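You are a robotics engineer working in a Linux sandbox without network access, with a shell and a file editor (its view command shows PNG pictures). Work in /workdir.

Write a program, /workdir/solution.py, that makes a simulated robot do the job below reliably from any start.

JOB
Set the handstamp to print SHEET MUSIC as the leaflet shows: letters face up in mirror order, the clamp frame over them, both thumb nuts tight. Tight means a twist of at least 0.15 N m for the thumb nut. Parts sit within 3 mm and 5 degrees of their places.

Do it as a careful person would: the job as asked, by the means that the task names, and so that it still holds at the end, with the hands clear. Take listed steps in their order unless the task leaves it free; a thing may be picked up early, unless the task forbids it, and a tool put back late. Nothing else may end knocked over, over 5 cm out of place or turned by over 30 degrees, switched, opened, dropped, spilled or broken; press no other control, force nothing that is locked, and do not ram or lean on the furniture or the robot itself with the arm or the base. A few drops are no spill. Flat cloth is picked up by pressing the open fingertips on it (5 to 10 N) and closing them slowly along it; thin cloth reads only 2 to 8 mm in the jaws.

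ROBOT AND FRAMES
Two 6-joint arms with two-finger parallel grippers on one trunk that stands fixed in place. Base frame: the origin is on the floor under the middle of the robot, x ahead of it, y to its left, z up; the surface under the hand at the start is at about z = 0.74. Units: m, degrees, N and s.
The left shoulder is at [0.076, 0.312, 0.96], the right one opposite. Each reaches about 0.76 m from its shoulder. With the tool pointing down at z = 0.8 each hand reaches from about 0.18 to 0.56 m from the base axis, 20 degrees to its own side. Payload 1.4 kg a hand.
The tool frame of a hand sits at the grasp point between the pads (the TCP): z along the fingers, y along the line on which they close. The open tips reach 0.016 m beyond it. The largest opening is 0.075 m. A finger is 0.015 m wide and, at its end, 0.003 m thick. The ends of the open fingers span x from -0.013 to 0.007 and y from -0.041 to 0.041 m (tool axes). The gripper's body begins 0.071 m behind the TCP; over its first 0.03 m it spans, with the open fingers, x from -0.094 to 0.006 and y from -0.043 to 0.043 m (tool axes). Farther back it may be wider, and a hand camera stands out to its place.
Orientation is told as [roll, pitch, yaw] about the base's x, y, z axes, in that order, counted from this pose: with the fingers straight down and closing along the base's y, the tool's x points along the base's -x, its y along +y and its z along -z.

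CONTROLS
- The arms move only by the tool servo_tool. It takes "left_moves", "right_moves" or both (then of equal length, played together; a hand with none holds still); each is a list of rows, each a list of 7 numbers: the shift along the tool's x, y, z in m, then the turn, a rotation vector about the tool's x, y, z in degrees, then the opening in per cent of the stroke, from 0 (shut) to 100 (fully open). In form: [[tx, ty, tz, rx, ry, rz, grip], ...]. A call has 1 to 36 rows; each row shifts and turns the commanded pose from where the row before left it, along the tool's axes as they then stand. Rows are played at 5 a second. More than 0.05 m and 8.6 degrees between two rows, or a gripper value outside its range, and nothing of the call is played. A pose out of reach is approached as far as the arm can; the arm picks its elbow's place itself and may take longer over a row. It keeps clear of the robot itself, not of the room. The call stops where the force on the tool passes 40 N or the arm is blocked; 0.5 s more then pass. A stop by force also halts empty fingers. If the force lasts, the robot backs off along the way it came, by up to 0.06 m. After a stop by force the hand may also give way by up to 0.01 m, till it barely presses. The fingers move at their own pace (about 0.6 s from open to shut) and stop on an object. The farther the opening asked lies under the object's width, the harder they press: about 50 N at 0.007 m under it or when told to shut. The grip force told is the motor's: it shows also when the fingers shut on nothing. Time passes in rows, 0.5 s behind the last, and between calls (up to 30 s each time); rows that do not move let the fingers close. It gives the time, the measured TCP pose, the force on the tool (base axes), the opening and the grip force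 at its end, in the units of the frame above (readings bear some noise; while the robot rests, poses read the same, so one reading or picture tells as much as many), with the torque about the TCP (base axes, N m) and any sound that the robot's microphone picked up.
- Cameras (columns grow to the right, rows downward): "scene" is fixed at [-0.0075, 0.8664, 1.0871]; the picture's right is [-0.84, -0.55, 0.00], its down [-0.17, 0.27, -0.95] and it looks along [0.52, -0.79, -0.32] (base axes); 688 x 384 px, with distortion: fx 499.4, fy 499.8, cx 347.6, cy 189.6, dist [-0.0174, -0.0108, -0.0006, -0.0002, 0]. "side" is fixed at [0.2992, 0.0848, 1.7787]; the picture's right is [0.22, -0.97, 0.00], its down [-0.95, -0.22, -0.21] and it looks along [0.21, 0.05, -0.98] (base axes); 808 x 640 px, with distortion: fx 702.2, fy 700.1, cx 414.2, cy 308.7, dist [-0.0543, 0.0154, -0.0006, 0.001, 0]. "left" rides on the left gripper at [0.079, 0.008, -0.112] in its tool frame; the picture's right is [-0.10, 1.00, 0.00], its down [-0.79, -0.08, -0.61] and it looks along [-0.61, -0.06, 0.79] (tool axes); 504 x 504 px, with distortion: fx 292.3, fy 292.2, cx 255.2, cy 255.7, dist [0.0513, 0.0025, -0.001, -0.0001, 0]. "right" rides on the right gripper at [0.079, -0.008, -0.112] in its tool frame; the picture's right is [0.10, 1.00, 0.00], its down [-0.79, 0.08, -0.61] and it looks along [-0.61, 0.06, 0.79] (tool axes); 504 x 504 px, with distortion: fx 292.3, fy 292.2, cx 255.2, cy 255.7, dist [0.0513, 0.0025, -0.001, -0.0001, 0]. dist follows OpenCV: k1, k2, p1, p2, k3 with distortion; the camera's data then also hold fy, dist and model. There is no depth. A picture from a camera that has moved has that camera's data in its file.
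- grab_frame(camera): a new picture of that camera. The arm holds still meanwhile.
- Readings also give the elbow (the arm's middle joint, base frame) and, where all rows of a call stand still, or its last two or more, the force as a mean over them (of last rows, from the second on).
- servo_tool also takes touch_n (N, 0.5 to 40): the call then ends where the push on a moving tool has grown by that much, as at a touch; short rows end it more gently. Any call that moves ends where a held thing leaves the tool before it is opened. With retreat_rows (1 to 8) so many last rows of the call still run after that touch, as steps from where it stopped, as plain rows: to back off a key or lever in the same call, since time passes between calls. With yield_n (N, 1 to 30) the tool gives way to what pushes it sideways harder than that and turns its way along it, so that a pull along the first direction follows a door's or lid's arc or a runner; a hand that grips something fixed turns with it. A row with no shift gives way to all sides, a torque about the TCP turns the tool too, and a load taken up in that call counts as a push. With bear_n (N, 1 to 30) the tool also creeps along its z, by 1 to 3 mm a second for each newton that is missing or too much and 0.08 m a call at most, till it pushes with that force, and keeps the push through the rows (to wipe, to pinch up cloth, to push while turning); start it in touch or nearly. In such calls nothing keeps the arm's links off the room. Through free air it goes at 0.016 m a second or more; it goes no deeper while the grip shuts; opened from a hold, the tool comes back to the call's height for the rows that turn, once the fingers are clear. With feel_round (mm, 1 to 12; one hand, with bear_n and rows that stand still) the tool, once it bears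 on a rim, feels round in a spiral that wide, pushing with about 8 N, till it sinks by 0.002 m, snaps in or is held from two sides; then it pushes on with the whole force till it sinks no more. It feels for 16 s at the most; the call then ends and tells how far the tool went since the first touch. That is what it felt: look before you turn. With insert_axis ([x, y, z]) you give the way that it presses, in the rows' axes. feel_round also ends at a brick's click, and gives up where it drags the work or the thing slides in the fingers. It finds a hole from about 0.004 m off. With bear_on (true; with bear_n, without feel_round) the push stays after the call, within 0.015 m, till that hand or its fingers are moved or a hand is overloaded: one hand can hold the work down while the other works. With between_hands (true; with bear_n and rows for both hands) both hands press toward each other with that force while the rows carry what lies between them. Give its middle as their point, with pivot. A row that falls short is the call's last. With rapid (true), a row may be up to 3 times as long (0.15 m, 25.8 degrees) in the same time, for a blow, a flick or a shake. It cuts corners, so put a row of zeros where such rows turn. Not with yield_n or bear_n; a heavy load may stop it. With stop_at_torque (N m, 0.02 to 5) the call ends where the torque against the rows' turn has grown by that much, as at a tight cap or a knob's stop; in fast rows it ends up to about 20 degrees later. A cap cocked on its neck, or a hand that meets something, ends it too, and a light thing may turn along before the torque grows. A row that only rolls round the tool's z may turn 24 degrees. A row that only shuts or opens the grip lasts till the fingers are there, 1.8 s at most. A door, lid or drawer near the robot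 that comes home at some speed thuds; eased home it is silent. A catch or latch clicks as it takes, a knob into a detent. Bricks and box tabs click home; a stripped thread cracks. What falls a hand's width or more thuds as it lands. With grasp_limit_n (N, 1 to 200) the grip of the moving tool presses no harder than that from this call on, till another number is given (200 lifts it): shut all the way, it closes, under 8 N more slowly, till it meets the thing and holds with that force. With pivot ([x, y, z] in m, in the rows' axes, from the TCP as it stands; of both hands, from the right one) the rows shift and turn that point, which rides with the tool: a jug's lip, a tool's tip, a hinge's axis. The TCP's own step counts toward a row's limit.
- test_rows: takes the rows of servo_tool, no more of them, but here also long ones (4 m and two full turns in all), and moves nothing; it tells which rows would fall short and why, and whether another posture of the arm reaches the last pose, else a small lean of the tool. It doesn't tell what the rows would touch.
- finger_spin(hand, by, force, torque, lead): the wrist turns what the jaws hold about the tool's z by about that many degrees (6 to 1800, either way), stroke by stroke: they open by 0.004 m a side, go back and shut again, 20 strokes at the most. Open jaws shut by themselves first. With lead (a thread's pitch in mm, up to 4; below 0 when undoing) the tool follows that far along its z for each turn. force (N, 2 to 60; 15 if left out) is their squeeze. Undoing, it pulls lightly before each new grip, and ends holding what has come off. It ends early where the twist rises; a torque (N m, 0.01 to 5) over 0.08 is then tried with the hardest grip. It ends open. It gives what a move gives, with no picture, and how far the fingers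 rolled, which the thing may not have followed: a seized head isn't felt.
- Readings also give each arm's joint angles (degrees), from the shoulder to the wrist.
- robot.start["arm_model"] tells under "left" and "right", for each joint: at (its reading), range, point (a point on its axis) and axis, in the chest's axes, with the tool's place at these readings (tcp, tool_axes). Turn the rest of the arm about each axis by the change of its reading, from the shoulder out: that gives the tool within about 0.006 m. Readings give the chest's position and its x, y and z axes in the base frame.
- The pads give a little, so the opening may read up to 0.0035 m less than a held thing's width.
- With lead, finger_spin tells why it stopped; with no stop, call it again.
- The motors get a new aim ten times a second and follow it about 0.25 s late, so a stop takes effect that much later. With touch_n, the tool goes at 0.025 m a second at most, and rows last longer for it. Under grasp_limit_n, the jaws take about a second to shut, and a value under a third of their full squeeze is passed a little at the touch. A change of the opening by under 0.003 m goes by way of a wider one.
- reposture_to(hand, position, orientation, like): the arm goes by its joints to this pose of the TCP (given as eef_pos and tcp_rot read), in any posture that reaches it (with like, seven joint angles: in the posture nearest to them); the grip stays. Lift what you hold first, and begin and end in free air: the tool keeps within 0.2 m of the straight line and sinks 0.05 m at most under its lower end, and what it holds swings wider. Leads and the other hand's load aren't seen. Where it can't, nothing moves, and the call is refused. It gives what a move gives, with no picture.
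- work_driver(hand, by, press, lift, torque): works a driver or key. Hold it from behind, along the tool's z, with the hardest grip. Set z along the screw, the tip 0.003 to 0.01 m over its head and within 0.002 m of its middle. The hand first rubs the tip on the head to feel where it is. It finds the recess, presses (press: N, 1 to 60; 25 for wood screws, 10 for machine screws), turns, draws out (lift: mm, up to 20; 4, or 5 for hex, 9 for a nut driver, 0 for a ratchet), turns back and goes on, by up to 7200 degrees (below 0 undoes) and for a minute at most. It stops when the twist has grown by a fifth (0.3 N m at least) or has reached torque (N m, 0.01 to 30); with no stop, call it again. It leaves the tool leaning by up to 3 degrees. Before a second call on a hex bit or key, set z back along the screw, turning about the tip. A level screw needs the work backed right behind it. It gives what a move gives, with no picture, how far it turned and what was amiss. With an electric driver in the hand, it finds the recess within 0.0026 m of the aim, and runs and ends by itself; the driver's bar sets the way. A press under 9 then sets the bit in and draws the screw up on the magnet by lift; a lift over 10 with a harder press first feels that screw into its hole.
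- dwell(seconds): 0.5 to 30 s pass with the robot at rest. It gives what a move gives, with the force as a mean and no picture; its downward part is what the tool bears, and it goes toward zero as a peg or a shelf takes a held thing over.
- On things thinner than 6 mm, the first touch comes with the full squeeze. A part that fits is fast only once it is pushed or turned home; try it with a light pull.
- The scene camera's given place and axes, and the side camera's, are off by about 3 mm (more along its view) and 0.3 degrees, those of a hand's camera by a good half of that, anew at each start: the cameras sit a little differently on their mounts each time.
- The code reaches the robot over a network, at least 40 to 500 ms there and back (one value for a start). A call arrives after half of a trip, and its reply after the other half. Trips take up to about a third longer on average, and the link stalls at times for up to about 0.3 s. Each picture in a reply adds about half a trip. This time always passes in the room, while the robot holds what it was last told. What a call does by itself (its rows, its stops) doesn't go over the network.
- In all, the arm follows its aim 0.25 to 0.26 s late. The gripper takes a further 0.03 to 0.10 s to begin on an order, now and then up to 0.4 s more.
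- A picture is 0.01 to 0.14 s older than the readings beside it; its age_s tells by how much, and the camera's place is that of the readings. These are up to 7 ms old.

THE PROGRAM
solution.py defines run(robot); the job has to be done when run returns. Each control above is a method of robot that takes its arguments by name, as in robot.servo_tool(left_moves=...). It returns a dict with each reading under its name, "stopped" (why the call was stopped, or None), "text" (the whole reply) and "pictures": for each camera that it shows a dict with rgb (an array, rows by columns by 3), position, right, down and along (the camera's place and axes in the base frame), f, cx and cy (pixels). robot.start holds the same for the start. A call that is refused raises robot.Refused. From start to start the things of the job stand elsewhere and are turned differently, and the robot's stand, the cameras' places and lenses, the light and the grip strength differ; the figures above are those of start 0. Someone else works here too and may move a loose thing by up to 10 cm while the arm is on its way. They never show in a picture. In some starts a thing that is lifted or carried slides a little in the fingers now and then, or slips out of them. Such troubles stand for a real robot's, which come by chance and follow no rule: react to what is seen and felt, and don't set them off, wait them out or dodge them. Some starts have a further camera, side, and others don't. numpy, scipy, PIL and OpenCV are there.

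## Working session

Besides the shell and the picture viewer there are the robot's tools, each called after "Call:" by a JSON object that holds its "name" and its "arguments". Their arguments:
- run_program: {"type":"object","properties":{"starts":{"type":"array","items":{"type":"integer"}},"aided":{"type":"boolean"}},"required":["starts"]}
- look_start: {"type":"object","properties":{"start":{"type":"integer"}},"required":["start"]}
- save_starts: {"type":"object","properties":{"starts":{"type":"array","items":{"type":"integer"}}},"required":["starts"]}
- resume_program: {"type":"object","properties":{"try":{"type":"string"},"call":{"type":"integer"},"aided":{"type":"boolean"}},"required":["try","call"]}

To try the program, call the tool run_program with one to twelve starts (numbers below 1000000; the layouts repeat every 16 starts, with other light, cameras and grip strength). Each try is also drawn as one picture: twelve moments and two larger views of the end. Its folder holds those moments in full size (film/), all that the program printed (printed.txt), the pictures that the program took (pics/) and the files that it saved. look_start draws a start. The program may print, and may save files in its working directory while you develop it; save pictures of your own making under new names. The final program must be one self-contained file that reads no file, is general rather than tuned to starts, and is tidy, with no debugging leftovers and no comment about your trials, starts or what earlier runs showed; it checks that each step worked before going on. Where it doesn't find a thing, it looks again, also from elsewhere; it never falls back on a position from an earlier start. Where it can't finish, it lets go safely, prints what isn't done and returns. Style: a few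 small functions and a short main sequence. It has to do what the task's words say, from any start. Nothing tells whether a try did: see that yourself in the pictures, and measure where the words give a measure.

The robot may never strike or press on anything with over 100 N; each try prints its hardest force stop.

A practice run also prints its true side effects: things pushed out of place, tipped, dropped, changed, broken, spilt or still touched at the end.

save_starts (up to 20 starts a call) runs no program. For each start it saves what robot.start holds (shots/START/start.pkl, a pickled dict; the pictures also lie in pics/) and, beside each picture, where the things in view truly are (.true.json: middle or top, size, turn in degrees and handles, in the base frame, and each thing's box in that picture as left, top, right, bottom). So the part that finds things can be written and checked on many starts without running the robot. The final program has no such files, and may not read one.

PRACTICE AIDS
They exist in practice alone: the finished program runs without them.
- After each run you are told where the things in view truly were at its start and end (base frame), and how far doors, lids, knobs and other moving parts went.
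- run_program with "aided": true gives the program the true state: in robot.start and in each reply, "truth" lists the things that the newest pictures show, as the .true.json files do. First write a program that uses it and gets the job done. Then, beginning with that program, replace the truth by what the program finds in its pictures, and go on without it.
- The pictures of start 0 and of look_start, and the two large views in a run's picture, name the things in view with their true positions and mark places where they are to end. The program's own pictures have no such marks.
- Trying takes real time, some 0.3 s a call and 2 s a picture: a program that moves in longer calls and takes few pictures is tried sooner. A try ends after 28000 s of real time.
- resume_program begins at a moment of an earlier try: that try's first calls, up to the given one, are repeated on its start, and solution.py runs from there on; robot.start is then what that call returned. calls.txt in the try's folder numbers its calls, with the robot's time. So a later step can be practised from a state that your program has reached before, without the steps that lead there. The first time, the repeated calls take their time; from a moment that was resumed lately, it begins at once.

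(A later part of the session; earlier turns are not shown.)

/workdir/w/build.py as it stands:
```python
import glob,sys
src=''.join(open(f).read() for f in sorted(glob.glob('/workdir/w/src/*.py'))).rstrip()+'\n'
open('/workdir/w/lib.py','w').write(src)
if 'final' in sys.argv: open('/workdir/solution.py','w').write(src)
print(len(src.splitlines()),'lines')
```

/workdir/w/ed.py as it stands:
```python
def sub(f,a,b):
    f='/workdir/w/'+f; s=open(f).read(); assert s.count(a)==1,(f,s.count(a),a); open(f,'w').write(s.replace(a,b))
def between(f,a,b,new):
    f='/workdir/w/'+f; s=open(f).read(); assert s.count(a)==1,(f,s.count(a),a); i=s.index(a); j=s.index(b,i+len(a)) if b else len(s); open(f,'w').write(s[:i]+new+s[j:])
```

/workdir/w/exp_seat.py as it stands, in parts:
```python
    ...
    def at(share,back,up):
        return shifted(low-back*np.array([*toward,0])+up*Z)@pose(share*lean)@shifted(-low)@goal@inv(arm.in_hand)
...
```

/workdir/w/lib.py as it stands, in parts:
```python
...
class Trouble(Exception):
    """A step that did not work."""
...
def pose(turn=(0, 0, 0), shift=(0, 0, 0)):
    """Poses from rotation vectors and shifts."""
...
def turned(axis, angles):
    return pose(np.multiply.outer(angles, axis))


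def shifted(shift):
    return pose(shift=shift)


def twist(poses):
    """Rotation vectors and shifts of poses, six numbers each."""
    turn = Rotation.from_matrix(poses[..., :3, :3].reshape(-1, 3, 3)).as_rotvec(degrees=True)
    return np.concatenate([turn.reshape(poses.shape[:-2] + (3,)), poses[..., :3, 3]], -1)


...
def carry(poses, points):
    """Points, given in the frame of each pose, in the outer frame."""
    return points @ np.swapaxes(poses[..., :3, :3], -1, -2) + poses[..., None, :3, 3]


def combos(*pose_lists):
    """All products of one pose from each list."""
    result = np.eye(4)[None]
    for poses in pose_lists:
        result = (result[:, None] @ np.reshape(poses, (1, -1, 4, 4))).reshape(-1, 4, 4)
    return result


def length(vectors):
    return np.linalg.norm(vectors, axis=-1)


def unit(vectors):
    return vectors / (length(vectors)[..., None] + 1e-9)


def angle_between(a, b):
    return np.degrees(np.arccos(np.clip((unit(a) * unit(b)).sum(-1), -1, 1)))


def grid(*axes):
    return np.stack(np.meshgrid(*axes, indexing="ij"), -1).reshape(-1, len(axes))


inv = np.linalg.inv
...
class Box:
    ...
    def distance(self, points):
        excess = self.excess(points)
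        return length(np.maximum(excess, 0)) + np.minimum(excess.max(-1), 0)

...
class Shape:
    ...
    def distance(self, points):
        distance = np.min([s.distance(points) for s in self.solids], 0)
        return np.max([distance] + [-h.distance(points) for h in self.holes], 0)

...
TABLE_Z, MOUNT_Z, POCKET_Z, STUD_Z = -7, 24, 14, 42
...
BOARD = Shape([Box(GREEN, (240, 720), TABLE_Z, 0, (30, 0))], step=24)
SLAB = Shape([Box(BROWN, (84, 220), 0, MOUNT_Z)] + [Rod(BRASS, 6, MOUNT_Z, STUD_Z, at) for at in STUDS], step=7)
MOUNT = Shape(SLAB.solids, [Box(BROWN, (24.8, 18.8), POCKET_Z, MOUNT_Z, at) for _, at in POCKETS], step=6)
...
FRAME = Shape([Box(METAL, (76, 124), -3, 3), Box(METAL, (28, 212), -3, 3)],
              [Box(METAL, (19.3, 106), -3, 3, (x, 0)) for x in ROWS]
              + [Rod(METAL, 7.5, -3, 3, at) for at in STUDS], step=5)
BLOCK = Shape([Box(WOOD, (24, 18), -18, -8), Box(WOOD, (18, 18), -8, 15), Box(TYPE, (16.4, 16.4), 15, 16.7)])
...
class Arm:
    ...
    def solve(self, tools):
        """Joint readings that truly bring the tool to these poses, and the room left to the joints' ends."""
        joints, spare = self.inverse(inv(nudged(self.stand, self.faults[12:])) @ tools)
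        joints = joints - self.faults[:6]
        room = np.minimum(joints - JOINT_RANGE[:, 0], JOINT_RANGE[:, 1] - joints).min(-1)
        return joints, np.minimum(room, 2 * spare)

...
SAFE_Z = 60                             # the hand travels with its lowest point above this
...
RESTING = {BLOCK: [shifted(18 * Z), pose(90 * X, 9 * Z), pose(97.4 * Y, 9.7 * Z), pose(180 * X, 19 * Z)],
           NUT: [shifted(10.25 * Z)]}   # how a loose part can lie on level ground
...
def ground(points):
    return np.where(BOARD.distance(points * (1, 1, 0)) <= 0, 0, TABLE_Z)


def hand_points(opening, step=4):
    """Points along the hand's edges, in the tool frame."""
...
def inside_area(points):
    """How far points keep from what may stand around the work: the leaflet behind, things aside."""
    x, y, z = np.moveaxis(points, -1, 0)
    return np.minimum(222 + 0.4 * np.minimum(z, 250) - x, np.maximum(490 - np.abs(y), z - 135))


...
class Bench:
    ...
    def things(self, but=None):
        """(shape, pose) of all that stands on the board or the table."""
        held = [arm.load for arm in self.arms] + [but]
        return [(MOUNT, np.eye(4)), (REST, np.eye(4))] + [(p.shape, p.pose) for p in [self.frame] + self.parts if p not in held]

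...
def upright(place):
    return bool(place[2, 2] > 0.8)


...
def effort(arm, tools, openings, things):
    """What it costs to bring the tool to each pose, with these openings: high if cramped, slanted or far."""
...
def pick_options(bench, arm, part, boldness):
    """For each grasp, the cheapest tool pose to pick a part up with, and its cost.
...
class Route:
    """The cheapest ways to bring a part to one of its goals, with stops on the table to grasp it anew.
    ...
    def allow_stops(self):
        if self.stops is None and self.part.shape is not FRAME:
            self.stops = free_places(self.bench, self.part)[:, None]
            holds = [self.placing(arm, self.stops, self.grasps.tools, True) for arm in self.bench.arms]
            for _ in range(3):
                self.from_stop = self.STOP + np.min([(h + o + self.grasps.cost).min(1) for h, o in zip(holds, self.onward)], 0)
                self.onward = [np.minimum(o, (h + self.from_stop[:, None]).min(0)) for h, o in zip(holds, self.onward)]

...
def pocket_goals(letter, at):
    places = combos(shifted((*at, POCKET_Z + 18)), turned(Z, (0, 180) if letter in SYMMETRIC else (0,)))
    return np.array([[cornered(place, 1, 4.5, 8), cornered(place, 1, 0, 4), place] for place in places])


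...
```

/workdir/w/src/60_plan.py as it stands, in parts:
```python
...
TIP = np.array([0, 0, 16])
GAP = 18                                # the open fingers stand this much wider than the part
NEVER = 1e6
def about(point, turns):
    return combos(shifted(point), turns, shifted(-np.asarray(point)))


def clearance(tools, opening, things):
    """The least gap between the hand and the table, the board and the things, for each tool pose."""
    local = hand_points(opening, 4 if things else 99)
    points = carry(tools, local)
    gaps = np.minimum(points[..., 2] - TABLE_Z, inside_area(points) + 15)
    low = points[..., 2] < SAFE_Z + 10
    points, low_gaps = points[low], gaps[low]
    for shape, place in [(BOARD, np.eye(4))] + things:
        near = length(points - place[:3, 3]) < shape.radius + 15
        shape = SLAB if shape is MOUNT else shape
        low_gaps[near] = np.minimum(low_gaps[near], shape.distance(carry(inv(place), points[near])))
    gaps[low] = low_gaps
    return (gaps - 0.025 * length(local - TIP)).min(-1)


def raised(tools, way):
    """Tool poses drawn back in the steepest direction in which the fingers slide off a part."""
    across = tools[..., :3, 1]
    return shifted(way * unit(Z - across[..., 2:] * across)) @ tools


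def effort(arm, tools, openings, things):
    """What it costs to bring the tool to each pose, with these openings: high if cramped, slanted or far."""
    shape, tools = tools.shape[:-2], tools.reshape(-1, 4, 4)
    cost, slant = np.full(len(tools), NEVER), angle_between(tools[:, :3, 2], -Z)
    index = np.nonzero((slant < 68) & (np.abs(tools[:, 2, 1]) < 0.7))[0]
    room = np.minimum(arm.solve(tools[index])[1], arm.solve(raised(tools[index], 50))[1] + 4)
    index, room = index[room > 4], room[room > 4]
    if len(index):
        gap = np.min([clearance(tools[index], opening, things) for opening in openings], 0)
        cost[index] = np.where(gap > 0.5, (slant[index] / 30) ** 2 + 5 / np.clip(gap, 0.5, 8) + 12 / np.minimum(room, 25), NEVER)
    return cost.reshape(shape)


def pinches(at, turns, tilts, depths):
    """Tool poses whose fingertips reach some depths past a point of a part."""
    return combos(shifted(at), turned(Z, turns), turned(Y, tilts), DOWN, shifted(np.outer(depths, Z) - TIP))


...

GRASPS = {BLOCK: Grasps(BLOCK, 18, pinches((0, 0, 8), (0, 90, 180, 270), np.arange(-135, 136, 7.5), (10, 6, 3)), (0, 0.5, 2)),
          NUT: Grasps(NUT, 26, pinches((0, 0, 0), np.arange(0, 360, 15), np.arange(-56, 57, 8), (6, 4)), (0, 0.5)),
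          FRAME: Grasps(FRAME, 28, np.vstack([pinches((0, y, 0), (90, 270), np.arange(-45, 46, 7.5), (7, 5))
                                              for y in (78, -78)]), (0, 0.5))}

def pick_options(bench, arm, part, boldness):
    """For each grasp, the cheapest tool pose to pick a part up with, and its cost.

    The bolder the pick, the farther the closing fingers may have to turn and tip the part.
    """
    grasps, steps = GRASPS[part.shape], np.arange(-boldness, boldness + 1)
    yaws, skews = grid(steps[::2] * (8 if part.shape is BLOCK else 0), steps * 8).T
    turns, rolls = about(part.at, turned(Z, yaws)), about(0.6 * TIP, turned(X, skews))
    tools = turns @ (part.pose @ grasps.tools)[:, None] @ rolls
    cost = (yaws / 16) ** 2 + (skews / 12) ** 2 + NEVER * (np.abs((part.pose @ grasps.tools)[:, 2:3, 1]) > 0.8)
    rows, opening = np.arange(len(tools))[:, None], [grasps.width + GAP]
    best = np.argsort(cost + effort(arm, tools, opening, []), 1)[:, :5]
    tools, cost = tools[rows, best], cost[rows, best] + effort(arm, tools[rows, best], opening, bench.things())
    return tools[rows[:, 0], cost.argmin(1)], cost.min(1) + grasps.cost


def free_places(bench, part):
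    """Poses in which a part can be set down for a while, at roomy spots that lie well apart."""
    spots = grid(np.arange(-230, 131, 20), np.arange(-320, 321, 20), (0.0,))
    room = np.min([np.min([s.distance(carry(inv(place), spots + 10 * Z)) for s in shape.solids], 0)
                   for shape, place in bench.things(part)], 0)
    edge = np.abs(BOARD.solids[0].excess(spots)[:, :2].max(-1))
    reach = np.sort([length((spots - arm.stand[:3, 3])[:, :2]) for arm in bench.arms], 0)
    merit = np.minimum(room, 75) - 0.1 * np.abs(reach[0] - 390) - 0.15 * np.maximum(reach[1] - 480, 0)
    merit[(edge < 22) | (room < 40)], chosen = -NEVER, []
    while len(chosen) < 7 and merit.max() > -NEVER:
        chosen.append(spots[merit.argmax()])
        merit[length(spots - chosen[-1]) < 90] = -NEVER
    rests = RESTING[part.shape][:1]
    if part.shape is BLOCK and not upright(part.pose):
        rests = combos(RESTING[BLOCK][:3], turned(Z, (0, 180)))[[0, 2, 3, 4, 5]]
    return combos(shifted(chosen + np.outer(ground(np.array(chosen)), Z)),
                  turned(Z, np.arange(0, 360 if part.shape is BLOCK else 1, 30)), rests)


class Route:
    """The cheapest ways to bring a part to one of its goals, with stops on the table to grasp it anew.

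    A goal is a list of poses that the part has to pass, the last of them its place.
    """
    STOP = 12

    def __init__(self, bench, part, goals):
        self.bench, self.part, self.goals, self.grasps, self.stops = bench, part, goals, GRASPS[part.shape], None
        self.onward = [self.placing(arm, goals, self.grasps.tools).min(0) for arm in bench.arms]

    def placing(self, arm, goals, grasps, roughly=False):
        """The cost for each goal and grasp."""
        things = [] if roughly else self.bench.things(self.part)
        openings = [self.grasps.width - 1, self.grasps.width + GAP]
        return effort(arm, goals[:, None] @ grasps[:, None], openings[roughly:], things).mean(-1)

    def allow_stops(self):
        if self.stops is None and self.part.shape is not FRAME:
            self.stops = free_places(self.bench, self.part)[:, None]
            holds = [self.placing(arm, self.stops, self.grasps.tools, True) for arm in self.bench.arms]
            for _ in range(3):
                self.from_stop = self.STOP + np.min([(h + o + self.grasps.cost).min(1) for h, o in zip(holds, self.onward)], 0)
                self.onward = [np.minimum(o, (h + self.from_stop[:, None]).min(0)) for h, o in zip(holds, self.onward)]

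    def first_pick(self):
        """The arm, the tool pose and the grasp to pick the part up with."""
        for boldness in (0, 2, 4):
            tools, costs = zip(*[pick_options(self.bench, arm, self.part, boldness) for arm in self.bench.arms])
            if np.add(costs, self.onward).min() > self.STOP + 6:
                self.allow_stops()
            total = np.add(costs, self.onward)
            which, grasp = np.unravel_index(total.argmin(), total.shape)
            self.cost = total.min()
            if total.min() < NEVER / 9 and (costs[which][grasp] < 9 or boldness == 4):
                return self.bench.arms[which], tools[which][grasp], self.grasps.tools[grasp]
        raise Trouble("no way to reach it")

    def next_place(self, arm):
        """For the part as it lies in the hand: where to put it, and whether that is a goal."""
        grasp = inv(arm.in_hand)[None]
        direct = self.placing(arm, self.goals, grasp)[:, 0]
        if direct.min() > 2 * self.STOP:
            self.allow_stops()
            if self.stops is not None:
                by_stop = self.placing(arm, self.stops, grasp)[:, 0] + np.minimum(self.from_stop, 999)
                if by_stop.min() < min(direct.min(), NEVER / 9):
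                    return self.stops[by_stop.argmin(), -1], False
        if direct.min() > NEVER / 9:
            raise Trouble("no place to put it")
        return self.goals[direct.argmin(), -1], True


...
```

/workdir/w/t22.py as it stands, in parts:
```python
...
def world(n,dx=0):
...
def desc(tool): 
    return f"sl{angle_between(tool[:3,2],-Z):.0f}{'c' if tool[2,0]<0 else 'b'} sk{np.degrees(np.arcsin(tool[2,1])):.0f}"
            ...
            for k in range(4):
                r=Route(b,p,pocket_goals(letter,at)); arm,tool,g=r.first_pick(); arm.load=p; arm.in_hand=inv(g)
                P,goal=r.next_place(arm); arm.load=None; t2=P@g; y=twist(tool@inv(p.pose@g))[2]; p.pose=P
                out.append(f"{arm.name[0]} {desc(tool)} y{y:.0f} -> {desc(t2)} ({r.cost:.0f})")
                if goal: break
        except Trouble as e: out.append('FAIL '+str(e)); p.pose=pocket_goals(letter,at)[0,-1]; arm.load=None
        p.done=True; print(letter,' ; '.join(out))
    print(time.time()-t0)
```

```bash
cd /workdir/w; cat > t30.py <<'E'
from t22 import *
for n,L,k in ((1,'E',0),(1,'E',1),(6,'T',0)):
    b=world(n); p=[p for p in b.parts if p.letter==L][k]; print(n,L,p.at,p.pose[:3,2],sorted(length(p.at-q.at).round() for q in b.parts)[1:3])
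    r=Route(b,p,pocket_goals(L,(20,0))); r.allow_stops()
    for i,a in enumerate(b.arms):
        for bold in (0,2,4,5):
            t,c=pick_options(b,a,p,bold); print(a.name,bold,(c<1e5).sum(),c.min().round(1),(c+r.onward[i]).min().round(1),desc(t[c.argmin()]))
E
python3 t30.py
```

```text
1 E [-157.  -35.   11.] [0. 0. 1.] [np.float64(80.0), np.float64(166.0)]
left 0 60 1.1 6.1 sl0c sk0
left 2 110 1.1 6.1 sl0c sk0
left 4 139 1.1 6.1 sl0c sk0
left 5 155 1.4 6.3 sl0c sk0
right 0 78 1.1 4.8 sl0c sk0
right 2 113 1.1 4.8 sl0c sk0
right 4 133 1.1 4.8 sl0c sk0
right 5 148 1.4 5.2 sl0c sk0
1 E [172.  -5.  11.] [0. 0. 1.] [np.float64(250.0), np.float64(286.0)]
left 0 0 1000000.0 1000002.7 sl135c sk0
left 2 0 1000000.0 1000002.7 sl135c sk0
left 4 0 1000000.0 1000002.7 sl135c sk0
left 5 0 1000000.2 1000003.0 sl135c sk0
right 0 0 1000000.0 1000002.7 sl135c sk0
right 2 0 1000000.0 1000002.7 sl135c sk0
right 4 0 1000000.0 1000002.7 sl135c sk0
right 5 0 1000000.2 1000003.0 sl135c sk0
6 T [ 81. 402.   2.] [ 0.67 -0.74  0.  ] [np.float64(159.0), np.float64(164.0)]
left 0 0 1000000.0 1000001.9 sl142b sk0
left 2 0 1000000.0 1000001.9 sl142b sk0
left 4 0 1000000.0 1000001.9 sl142b sk0
left 5 1 11.1 54.3 sl38c sk-0
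right 0 0 1000000.0 1000008.4 sl142b sk0
right 2 0 1000000.0 1000008.4 sl142b sk0
right 4 0 1000000.0 1000008.4 sl142b sk0
right 5 0 1000000.2 1000008.6 sl142b sk0
```

```bash
cd /workdir/w; cat > t31.py <<'E'
from t22 import *
b=world(1); p=[p for p in b.parts if p.letter=='E'][1]; print(twist(p.pose))
for extra in (0,10,20,30):
  for a in b.arms[1:]:
    rad=unit((p.at-a.stand[:3,3])*(1,1,0)); az=np.degrees(np.arctan2(rad[1],rad[0])); at=p.at+8*Z+extra*rad
    G=grid(np.arange(-30,31,10),np.arange(30,76,5),np.arange(-90,91,10))
    T=shifted(at)@turned(Z,az+G[:,0])@turned(Y,-G[:,1])@DOWN@turned(Z,G[:,2])@shifted(3*Z-TIP)
    c=effort(a,T,[36],[]); ok=c<1e5; print(extra,a.name,az.round(),ok.sum(),[ (G[i].tolist(),desc(T[i])) for i in np.argsort(np.abs(T[:,2,1])+10*~ok)[:4] if ok[i]])
E
python3 t31.py
```

```text
[  -0.   -0. -164.  172.   -5.   11.]
0 right 25.0 71 [([-10, 55, 0], 'sl55c sk0'), ([10, 55, 0], 'sl55c sk0'), ([0, 55, 0], 'sl55c sk0'), ([-10, 55, 10], 'sl55c sk8')]
10 right 25.0 24 [([-10, 55, 30], 'sl55c sk24'), ([10, 55, -30], 'sl55c sk-24'), ([10, 55, -40], 'sl55c sk-32'), ([-10, 55, 40], 'sl55c sk32')]
20 right 25.0 8 [([-20, 60, 50], 'sl60c sk42'), ([0, 60, -50], 'sl60c sk-42'), ([0, 60, 50], 'sl60c sk42'), ([-10, 60, 50], 'sl60c sk42')]
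30 right 25.0 0 []
```

```bash
cd /workdir/w; python3 - <<'E'
from ed import *
between('src/60_plan.py','def pick_options(','def free_places(','''def pick_options(bench, arm, part, boldness):
    """For each grasp, the cheapest tool pose to pick a part up with, and its cost.

    The closing fingers may have to turn and tip the part by up to boldness degrees.
    """
    grasps, steps = GRASPS[part.shape], np.arange(-boldness, boldness + 1, 8)
    yaws, skews = grid(steps if part.shape is BLOCK else [0], steps).T
    tools = (part.pose @ grasps.tools)[:, None]
    across, pinch = tools[..., :3, 1], shifted(carry(tools, [0.6 * TIP])[..., 0, :])
    tools = pinch @ turned(Z, yaws) @ pose(skews[:, None] * unit(np.cross(across, Z))) @ inv(pinch) @ tools
    cost = (yaws / 16) ** 2 + (skews / 12) ** 2 + NEVER * ((np.abs(across[..., 2]) > 0.8) | (np.hypot(yaws, skews) > 50))
    rows, opening = np.arange(len(tools))[:, None], [grasps.width + GAP + boldness / 3]
    best = np.argsort(cost + effort(arm, tools, opening, []), 1)[:, :5]
    tools, cost = tools[rows, best], cost[rows, best] + effort(arm, tools[rows, best], opening, bench.things())
    return tools[rows[:, 0], cost.argmin(1)], cost.min(1) + grasps.cost


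''')
between('src/60_plan.py','    def first_pick(','    def next_place(','''    def first_pick(self):
        """The arm, the tool pose, the grasp and the opening to pick the part up with."""
        for boldness in (0, 16, 40):
            tools, costs = zip(*[pick_options(self.bench, arm, self.part, boldness) for arm in self.bench.arms])
            if np.add(costs, self.onward).min() > self.STOP + 6:
                self.allow_stops()
            total = np.add(costs, self.onward)
            which, grasp = np.unravel_index(total.argmin(), total.shape)
            self.cost = total.min()
            if total.min() < NEVER / 9 and (costs[which][grasp] < 9 or boldness == 40):
                return (self.bench.arms[which], tools[which][grasp], self.grasps.tools[grasp],
                        self.grasps.width + GAP + boldness / 3)
        raise Trouble("no way to reach it")

''')
sub('src/60_plan.py','np.arange(-135, 136, 7.5)','np.arange(-135, 136, 5)')
sub('src/60_plan.py','np.arange(-56, 57, 8)','np.arange(-55, 56, 5)')
sub('t22.py','arm,tool,g=r.first_pick()','arm,tool,g,_=r.first_pick()')
sub('t22.py',"print(letter,' ; '.join(out))","(len(out)>2 or 'FAIL' in out[-1] or 'sl5' in out[0] or 'sl6' in out[0]) and print(letter,' ; '.join(out))")
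E
python3 build.py;  export OMP_NUM_THREADS=1; (python3 t22.py 15 0 2 3 4 5 7 9 10 > /tmp/a.txt & python3 t22.py 15 1 8 6 11 12 13 14 15 > /tmp/b.txt; wait); cat /tmp/a.txt /tmp/b.txt
```

```text
1106 lines
== layout 0 [-440.  150.  213.]
E l sl5c sk0 y0 -> sl5c sk0 (3)
U r sl5b sk0 y0 -> sl5b sk0 (18) ; l sl5b sk0 y-0 -> sl5b sk0 (3)
S l sl5b sk0 y0 -> sl5b sk0 (3)
I l sl52c sk0 y-0 -> sl45b sk0 (35) ; l sl15c sk0 y0 -> sl15c sk0 (5)
10.246016263961792
== layout 2 [-440.  250.  213.]
E l sl5b sk0 y0 -> sl5b sk0 (4)
T l sl5b sk0 y0 -> sl5b sk0 (4)
M l sl50c sk0 y-0 -> sl40b sk0 (28) ; l sl10c sk0 y-0 -> sl10c sk0 (3)
5.311312198638916
== layout 3 [-440.  200.  213.]
H l sl5b sk0 y0 -> sl5b sk0 (4)
E l sl5b sk0 y-0 -> sl5b sk0 (3)
T l sl5b sk0 y0 -> sl5b sk0 (3)
M l sl5c sk0 y-0 -> sl5c sk0 (2)
I l sl5b sk0 y0 -> sl5b sk0 (4)
4.178027629852295
== layout 4 [-490.  100.  213.]
S l sl5b sk0 y-0 -> sl5b sk0 (3)
H l sl5b sk0 y-0 -> sl5b sk0 (3)
T l sl50c sk0 y0 -> sl50c sk0 (10)
U l sl5b sk0 y-0 -> sl5b sk0 (3)
S r sl5c sk0 y0 -> sl5c sk0 (17) ; l sl0c sk0 y0 -> sl0c sk0 (3)
I l sl5c sk0 y-0 -> sl5c sk0 (3)
C l sl50c sk0 y0 -> sl50c sk0 (23) ; l sl0c sk0 y0 -> sl0c sk0 (3)
4.442392587661743
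== layout 5 [-440.  300.  213.]
M l sl55c sk0 y-0 -> sl55c sk0 (25) ; r sl5c sk0 y0 -> sl5c sk0 (3)
U l sl50c sk0 y0 -> sl50c sk0 (9)
3.628753900527954
== layout 7 [-440.  150.  213.]
S l sl5c sk0 y0 -> sl5c sk0 (3)
6.090172529220581
== layout 9 [-440.  250.  213.]
C l sl50c sk0 y0 -> sl50c sk0 (9)
4.8847808837890625
== layout 10 [-440.  150.  213.]
H l sl42c sk0 y-0 -> sl42c sk0 (55) ; l sl37b sk0 y0 -> sl60c sk0 (27) ; l sl5b sk0 y-0 -> sl5b sk0 (3)
S l sl5b sk0 y0 -> sl5b sk0 (3)
I l sl5b sk0 y0 -> sl5b sk0 (3)
C l sl55c sk0 y-0 -> sl55c sk0 (10)
7.784318923950195
== layout 1 [-490.  300.  213.]
H l sl50c sk0 y0 -> sl50c sk0 (10)
E FAIL no way to reach it
4.6872172355651855
== layout 8 [-490.  250.  213.]
S r sl5c sk-0 y-0 -> sl5c sk-0 (28) ; l sl35b sk-0 y0 -> sl55c sk0 (11)
E FAIL no way to reach it
U l sl55c sk8 y8 -> sl55c sk0 (36) ; l sl15b sk0 y0 -> sl15b sk0 (6)
4.586395025253296
== layout 6 [-490.  200.  213.]
S r sl5c sk0 y0 -> sl5c sk0 (27) ; l sl30b sk-0 y-0 -> sl60c sk0 (10)
C FAIL no way to reach it
8.130264520645142
== layout 11 [-440.  350.  213.]
S r sl5c sk0 y0 -> sl5c sk0 (3)
M FAIL no way to reach it
C r sl35b sk-0 y-0 -> sl55c sk0 (27) ; r sl10c sk0 y0 -> sl10c sk0 (3)
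5.695697069168091
== layout 12 [-490.  300.  213.]
E r sl9c sk8 y-0 -> sl5c sk-0 (30) ; r sl0c sk-0 y-0 -> sl0c sk-0 (27) ; r sl0c sk-0 y-0 -> sl0c sk-0 (27) ; r sl0c sk-0 y-0 -> sl0c sk-0 (27)
T FAIL no way to reach it
S FAIL no way to reach it
10.455360651016235
== layout 13 [-440.  200.  213.]
E l sl0c sk-0 y0 -> sl0c sk-0 (27) ; l sl0c sk-0 y-0 -> sl0c sk-0 (27) ; l sl0c sk-0 y-0 -> sl0c sk-0 (27) ; l sl0c sk-0 y-0 -> sl0c sk-0 (27)
I l sl5b sk0 y0 -> sl5b sk0 (4)
9.966936111450195
== layout 14 [-490.  200.  213.]
H l sl9c sk-8 y0 -> sl5c sk0 (32) ; l sl0c sk-0 y-0 -> sl0c sk-0 (27) ; l sl30b sk-0 y-0 -> sl60c sk0 (12)
T l sl55c sk0 y-0 -> sl55c sk0 (25) ; l sl5b sk0 y0 -> sl5b sk0 (3)
I l sl5b sk0 y-0 -> sl5b sk0 (3)
C l sl50c sk0 y-0 -> sl50c sk0 (9)
7.473841428756714
== layout 15 [-440.  200.  213.]
H l sl5b sk0 y-0 -> sl5b sk0 (4)
E l sl5b sk0 y-0 -> sl5b sk0 (3)
T l sl50c sk0 y-0 -> sl50c sk0 (10)
S l sl5b sk0 y0 -> sl5b sk0 (4)
I l sl5b sk0 y0 -> sl5b sk0 (4)
3.9601733684539795
```

```bash
cd /workdir/w; python3 - <<'E'
from ed import *
between('src/60_plan.py','def clearance(','def raised(','''def clearance(tools, opening, things):
    """The least gap between the hand and the table, the board and the things, for each tool pose."""
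    local = hand_points(opening, 4 if things else 99)
    points = carry(tools, local)
    gaps = np.minimum(points[..., 2] - TABLE_Z, inside_area(points) + 15)
    low = points[..., 2] < SAFE_Z
    points, low_gaps = points[low], gaps[low]
    for shape, place in [(BOARD, np.eye(4))] + things:
        shape, inside = SLAB if shape is MOUNT else shape, carry(place, shape.edge)
        near = np.all([(p > a - 12) & (p < b + 12) for p, a, b in zip(points.T, inside.min(0), inside.max(0))], 0)
        low_gaps[near] = np.minimum(low_gaps[near], shape.distance(carry(inv(place), points[near])))
    gaps[low] = low_gaps
    return (gaps - 0.025 * length(local - TIP)).min(-1)


''')
between('src/60_plan.py','def effort(','def pinches(','''def effort(arm, tools, openings, things):
    """What it costs to bring the tool to each pose, with these openings: high if cramped, slanted or far."""
    shape, tools = tools.shape[:-2], tools.reshape(-1, 4, 4)
    cost, slant = np.full(len(tools), NEVER), angle_between(tools[:, :3, 2], -Z)
    index = np.nonzero((slant < 68) & (np.abs(tools[:, 2, 1]) < 0.7))[0]
    room = np.minimum(arm.solve(tools[index])[1], arm.solve(raised(tools[index], 50))[1] + 4)
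    index, room, gap = index[room > 3], room[room > 3], NEVER
    for opening, around in [(max(openings), [])] + [(opening, things) for opening in openings if things]:
        gap = np.minimum(gap, clearance(tools[index], opening, around))
        index, room, gap = index[gap > 0.5], room[gap > 0.5], gap[gap > 0.5]
    cost[index] = (slant[index] / 30) ** 2 + 5 / np.minimum(gap, 8) + 12 / np.minimum(room, 25)
    return cost.reshape(shape)


''')
between('src/60_plan.py','    rests = RESTING[part.shape][:1]','    def first_pick(','''    rests = RESTING[part.shape][:1]
    if part.shape is BLOCK and not upright(part.pose):
        sides = combos(RESTING[BLOCK][1:3], turned(Z, (0, 180)))
        rests = rests + [sides[(sides[:, 2, :3] @ part.pose[2, :3]).argmax()]]
    return combos(shifted(chosen + np.outer(ground(np.array(chosen)), Z)),
                  turned(Z, np.arange(0, 360 if part.shape is BLOCK else 1, 30)), rests)


# A block that is let go on an edge of its foot, tipped like this, comes to stand.
TIPPED = np.vstack([about((x, y, -18), pose(16 * np.cross(Z, unit(np.array([x, y, 0])))))
                    for x, y in ((12, 0), (-12, 0), (0, 9), (0, -9))])


class Route:
    """The cheapest ways to bring a part to one of its goals, with stops on the table to grasp it anew.

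    A goal is a list of poses that the part has to pass, the last of them its place.
    """
    STOP = 12

    def __init__(self, bench, part, goals):
        self.bench, self.part, self.goals, self.grasps, self.stops = bench, part, goals, GRASPS[part.shape], None
        self.onward = [self.placing(arm, goals, self.grasps.tools).min(0) for arm in bench.arms]

    def placing(self, arm, goals, grasps):
        """The cost for each goal and grasp."""
        openings = [self.grasps.width + GAP] + [self.grasps.width - 1] * (goals.shape[1] > 1)
        return effort(arm, goals[:, None] @ grasps[:, None], openings, self.bench.things(self.part)).mean(-1)

    def allow_stops(self):
        if self.stops is not None or self.part.shape is FRAME:
            return
        places = free_places(self.bench, self.part)
        standing = np.nonzero((places[:, 2, 2] > 0.8) & (self.part.shape is BLOCK and not upright(self.part.pose)))[0]
        self.stops = np.vstack([places, combos(places[standing], TIPPED)])[:, None]
        comes_to = np.concatenate([np.arange(len(places)), standing.repeat(len(TIPPED))])
        holds = [self.placing(arm, self.stops, self.grasps.tools) for arm in self.bench.arms]
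        for _ in range(3):
            leave = np.min([(h[:len(places)] + o + self.grasps.cost).min(1) for h, o in zip(holds, self.onward)], 0)
            self.from_stop = self.STOP + leave[comes_to] + 2 * (np.arange(len(comes_to)) >= len(places))
            self.onward = [np.minimum(o, (h + self.from_stop[:, None]).min(0)) for h, o in zip(holds, self.onward)]

''')
sub('t22.py',"p.pose=P\n","p.pose=P\n                if P[2,2]>.8: p.pose=shifted((*P[:2,3],P[2,3] if goal else ground(P[:3,3])+18))@turned(Z,np.degrees(np.arctan2(P[1,0],P[0,0])))\n")
sub('t22.py',"'sl5' in out[0] or 'sl6' in out[0]","lying or 'sl55' in out[0] or 'sl6' in out[0]")
sub('t22.py',"out=[]","out=[]; lying=not upright(p.pose)")
E
python3 build.py;  export OMP_NUM_THREADS=1; (python3 t22.py 15 0 2 7 9 10 13 > /tmp/a.txt & python3 t22.py 15 1 8 6 11 12 14 > /tmp/b.txt; wait); cat /tmp/a.txt /tmp/b.txt
```

```text
1117 lines
== layout 0 [-440.  150.  213.]
M l sl20b sk-0 y-0 -> sl54c sk-0 (26) ; l sl0c sk0 y0 -> sl0c sk0 (2)
I l sl42c sk0 y-0 -> sl39b sk0 (29) ; l sl5b sk0 y-0 -> sl5b sk0 (3)
26.938688039779663
== layout 2 [-440.  250.  213.]
M l sl45c sk0 y-0 -> sl29b sk0 (27) ; l sl10c sk0 y-0 -> sl10c sk0 (3)
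13.293230772018433
== layout 7 [-440.  150.  213.]
I l sl40c sk0 y-0 -> sl34b sk0 (27) ; l sl5b sk0 y-0 -> sl5b sk0 (3)
11.172536373138428
== layout 9 [-440.  250.  213.]
M l sl10c sk-0 y0 -> sl10c sk-0 (28) ; l sl35b sk-0 y0 -> sl55c sk0 (11)
10.228687763214111
== layout 10 [-440.  150.  213.]
H l sl42c sk0 y-0 -> sl39b sk0 (29) ; l sl5b sk0 y-0 -> sl5b sk0 (3)
C l sl55c sk0 y-0 -> sl55c sk0 (10)
11.721304178237915
== layout 13 [-440.  200.  213.]
E l sl0c sk-0 y0 -> sl0c sk-0 (27) ; l sl30b sk-0 y-0 -> sl60c sk0 (10)
13.184041023254395
== layout 1 [-490.  300.  213.]
E FAIL no way to reach it
5.915213108062744
== layout 8 [-490.  250.  213.]
S r sl5c sk-0 y-0 -> sl5c sk-0 (28) ; l sl35b sk-0 y0 -> sl55c sk0 (11)
E FAIL no way to reach it
U l sl55c sk8 y8 -> sl55c sk0 (36) ; l sl15b sk0 y0 -> sl15b sk0 (6)
14.113263130187988
== layout 6 [-490.  200.  213.]
T l sl40c sk-0 y24 -> sl40c sk-0 (37) ; l sl30b sk-0 y-0 -> sl60c sk0 (10)
S r sl35c sk0 y0 -> sl39b sk0 (27) ; l sl5b sk0 y0 -> sl5b sk0 (4)
C l sl2b sk0 y-0 -> sl2b sk0 (44) ; l sl27b sk0 y-0 -> sl54c sk0 (27) ; l sl5b sk0 y0 -> sl5b sk0 (3)
31.164393663406372
== layout 11 [-440.  350.  213.]
M FAIL no way to reach it
C r sl30b sk-0 y0 -> sl44c sk-0 (26) ; r sl10c sk0 y0 -> sl10c sk0 (3)
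23.700292825698853
== layout 12 [-490.  300.  213.]
E r sl9c sk8 y-0 -> sl5c sk-0 (30) ; l sl30b sk-0 y0 -> sl60c sk0 (10)
T l sl22b sk0 y-0 -> sl59c sk0 (31) ; l sl20b sk0 y0 -> sl20b sk0 (6)
S l sl32b sk0 y-0 -> sl49c sk0 (31) ; l sl30c sk0 y0 -> sl30c sk0 (7)
27.404276847839355
== layout 14 [-490.  200.  213.]
H l sl9c sk-8 y0 -> sl5c sk0 (32) ; l sl30b sk-0 y-0 -> sl60c sk0 (10)
T l sl55c sk0 y-0 -> sl55c sk0 (25) ; l sl5b sk0 y0 -> sl5b sk0 (3)
12.059036254882812
```

```bash
cd /workdir/w; cat > t31.py <<'E'
from t22 import *
for n,L in ((1,'E'),(8,'E'),(8,'U'),(11,'M'),(4,None),(6,None),(12,None),(6,'T')):
  for dx in (0,10,20,30):
    b=world(n,dx); p=max([p for p in b.parts if p.letter==L],key=lambda p:p.at[0]); out=[]
    G=grid(np.arange(-60,61,10),np.arange(30,68,4),np.arange(-70,71,10),(0,8) if L and upright(p.pose) else (0,),(0,4))
    for a in b.arms:
        T=shifted(p.at+np.outer(G[:,3],Z))@turned(Z,G[:,0])@turned(Y,-G[:,1])@DOWN@turned(Z,G[:,2])@shifted(np.outer(G[:,4],Z)-TIP)
        c=effort(a,T,[56 if L else 44],b.things()); ok=c<1e5; i=np.argmin(np.abs(T[:,2,1])+10*~ok)
        out.append(f"{ok.sum():4d} {G[i].tolist()} {desc(T[i])}" if ok.any() else '   -')
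    print(n,L,dx,*out)
E
OMP_NUM_THREADS=1 python3 t31.py
```

```text
1 E 0    -    -
1 E 10    -    -
1 E 20    -    -
1 E 30    -    -
8 E 0    -    5 [30, 54, 0, 8, 0] sl54c sk0
8 E 10    -    1 [20, 54, 50, 8, 0] sl54c sk38
8 E 20    -    -
8 E 30    -    -
8 U 0   27 [-50, 54, 0, 8, 0] sl54c sk0    -
8 U 10    8 [-40, 54, 0, 8, 0] sl54c sk0    -
8 U 20    1 [-30, 54, -50, 8, 0] sl54c sk-38    -
8 U 30    -    -
11 M 0   64 [-60, 46, 0, 0, 0] sl46c sk0    -
11 M 10   45 [-60, 50, 0, 0, 0] sl50c sk0    -
11 M 20   27 [-50, 46, 0, 0, 0] sl46c sk0    -
11 M 30   19 [-50, 50, 0, 0, 0] sl50c sk0    -
4 None 0    1 [-20, 50, -10, 0, 0] sl50c sk-8    -
4 None 10    -    -
4 None 20    -    -
4 None 30    -    -
6 None 0    -    -
6 None 10    -    -
6 None 20    -    -
6 None 30    -    -
12 None 0    -   20 [20, 46, 0, 0, 0] sl46c sk0
12 None 10    -   10 [20, 50, 0, 0, 0] sl50c sk0
12 None 20    -    2 [20, 50, 0, 0, 0] sl50c sk0
12 None 30    -    -
6 T 0  142 [-20, 30, 0, 0, 0] sl30c sk0    -
6 T 10  137 [-20, 34, 0, 0, 0] sl34c sk0    -
6 T 20  124 [-20, 34, 0, 0, 0] sl34c sk0    -
6 T 30  102 [-20, 38, 0, 0, 0] sl38c sk0    -
```

```bash
cd /workdir/w; cat > t31.py <<'E'
from t22 import *
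def best(b,p,L,slope):
    res=[]
    for a in b.arms:
        lo=np.array([-90,25,-180,0 if not(L and upright(p.pose)) else -5,-3]); hi=np.array([90,80,180,.1 if not(L and upright(p.pose)) else 12,5])
        G=RANDOM.uniform(lo,hi,(60000,5)); top=None
        for it in range(4):
            T=shifted(p.at+np.outer(G[:,3],Z))@turned(Z,G[:,0])@turned(Y,-G[:,1])@DOWN@turned(Z,G[:,2])@shifted(np.outer(G[:,4],Z)-TIP)
            ok=(np.abs(T[:,2,1])<np.sin(np.radians(slope)))&(a.solve(T)[1]>2); G,T=G[ok][:3000],T[ok][:3000]
            if not len(G): break
            g=clearance(T,44 if L else 40,b.things()); o=np.argsort(-g)[:30]; top=(g[o[0]],G[o[0]],T[o[0]])
            G=np.clip(np.repeat(G[o],100,0)+RANDOM.normal(size=(len(o)*100,5))*[4,1.5,4,1,1],lo,hi)
        if top: res.append(top+(a.name[0],))
    if not res: return '      -'
    g,G,T,n=max(res,key=lambda r:r[0]); return f"{g:5.1f} {n} {G.round().astype(int).tolist()} {desc(T)}"
for n,L in eval(sys.argv[1]):
  for dx in (0,10,20):
    b=world(n,dx); p=max([p for p in b.parts if p.letter==L],key=lambda p:p.at[0])
    if not L:
        b.frame.pose=shifted((0,0,27)); k=0
        for q in b.parts:
            if q.shape is BLOCK: q.pose=shifted((*POCKETS[k][1],32)); k+=1
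    print(n,L,dx,' | '.join(best(b,p,L,s) for s in (20,45,80)),flush=True)
E
export OMP_NUM_THREADS=1; python3 t31.py "(1,'E'),(8,'E'),(8,'U')" > /tmp/a.txt & python3 t31.py "(4,None),(6,None),(12,None)" > /tmp/b.txt; wait; cat /tmp/a.txt /tmp/b.txt
```

```text
1 E 0   4.1 r [48, 57, 0, 12, -3] sl57c sk0 |   6.8 r [22, 50, 33, 12, -3] sl50c sk25 |   6.2 r [22, 50, 35, 12, -3] sl50c sk26
1 E 10   2.1 r [43, 57, -7, 12, -3] sl57c sk-6 |   2.6 r [21, 53, 39, 12, -2] sl53c sk30 |   3.0 r [24, 53, 38, 12, -3] sl53c sk30
1 E 20   0.0 r [38, 58, -17, 12, -1] sl58c sk-14 |  -1.0 r [37, 57, -48, 12, 5] sl57c sk-39 |  -1.0 r [47, 57, -48, 12, 5] sl57c sk-39
8 E 0  11.5 r [39, 55, 10, 12, -2] sl55c sk8 |  11.5 r [39, 55, 10, 12, -3] sl55c sk8 |   8.8 r [4, 50, 44, 12, -3] sl50c sk32
8 E 10   8.1 r [34, 56, 1, 12, -3] sl56c sk1 |   7.9 r [34, 57, 1, 12, -2] sl57c sk1 |   8.1 r [4, 52, 44, 12, -3] sl52c sk33
8 E 20   3.8 r [26, 58, -9, 12, -3] sl58c sk-8 |   6.1 r [18, 54, 49, 12, -3] sl54c sk37 |   5.0 r [46, 56, -42, 12, -3] sl56c sk-34
8 U 0  11.3 l [-51, 56, -10, 12, -3] sl56c sk-9 |  10.8 l [-50, 56, -9, 12, -2] sl56c sk-7 |  10.9 l [-50, 54, -9, 11, -2] sl54c sk-8
8 U 10   9.1 l [-13, 48, -26, 12, -3] sl48c sk-19 |   9.2 l [-19, 48, 0, 12, -3] sl48c sk-0 |   9.4 l [-47, 56, -4, 12, -3] sl56c sk-4
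8 U 20   7.3 l [-43, 57, 1, 12, -2] sl57c sk1 |   8.1 l [-16, 50, -31, 12, -3] sl50c sk-23 |   8.0 l [-10, 49, -30, 12, -3] sl49c sk-22
4 None 0   3.1 l [-21, 47, -13, 0, -3] sl47c sk-10 |   3.0 l [-21, 47, -13, 0, -3] sl47c sk-10 |   3.0 l [-21, 47, -13, 0, -3] sl47c sk-9
4 None 10   2.8 l [-21, 50, -12, 0, -3] sl50c sk-9 |   2.7 l [-21, 50, -13, 0, -3] sl50c sk-10 |   2.7 l [-21, 50, -12, 0, -3] sl50c sk-9
4 None 20   0.9 l [-18, 52, -15, 0, -3] sl52c sk-12 |   0.8 l [-21, 52, -15, 0, -3] sl52c sk-12 |   0.9 l [-22, 52, -16, 0, -3] sl52c sk-12
6 None 0   4.9 l [-36, 47, 6, 0, -3] sl47c sk5 |   4.3 l [-35, 47, 7, 0, -3] sl47c sk5 |   4.3 l [-34, 47, 8, 0, -3] sl47c sk6
6 None 10   2.9 l [-31, 49, 12, 0, -3] sl49c sk9 |   3.0 l [-32, 49, 12, 0, -3] sl49c sk9 |   2.6 l [-32, 48, 14, 0, -3] sl48c sk10
6 None 20   1.2 l [-29, 50, 18, 0, -3] sl50c sk14 |   1.4 l [-28, 50, 17, 0, -3] sl50c sk13 |   1.2 l [-29, 50, 18, 0, -3] sl50c sk14
12 None 0   6.5 r [25, 47, 0, 0, -3] sl47c sk0 |   6.5 r [21, 48, 0, 0, -3] sl48c sk-0 |   6.5 r [15, 48, 0, 0, -3] sl48c sk0
12 None 10   6.5 r [19, 47, 0, 0, -3] sl47c sk-0 |   6.5 r [21, 48, 0, 0, -3] sl48c sk-0 |   6.5 r [24, 48, 0, 0, -3] sl48c sk0
12 None 20   6.4 r [21, 49, 0, 0, -3] sl49c sk-0 |   6.4 r [17, 49, 0, 0, -3] sl49c sk0 |   6.4 r [24, 50, 0, 0, -3] sl50c sk-0
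```

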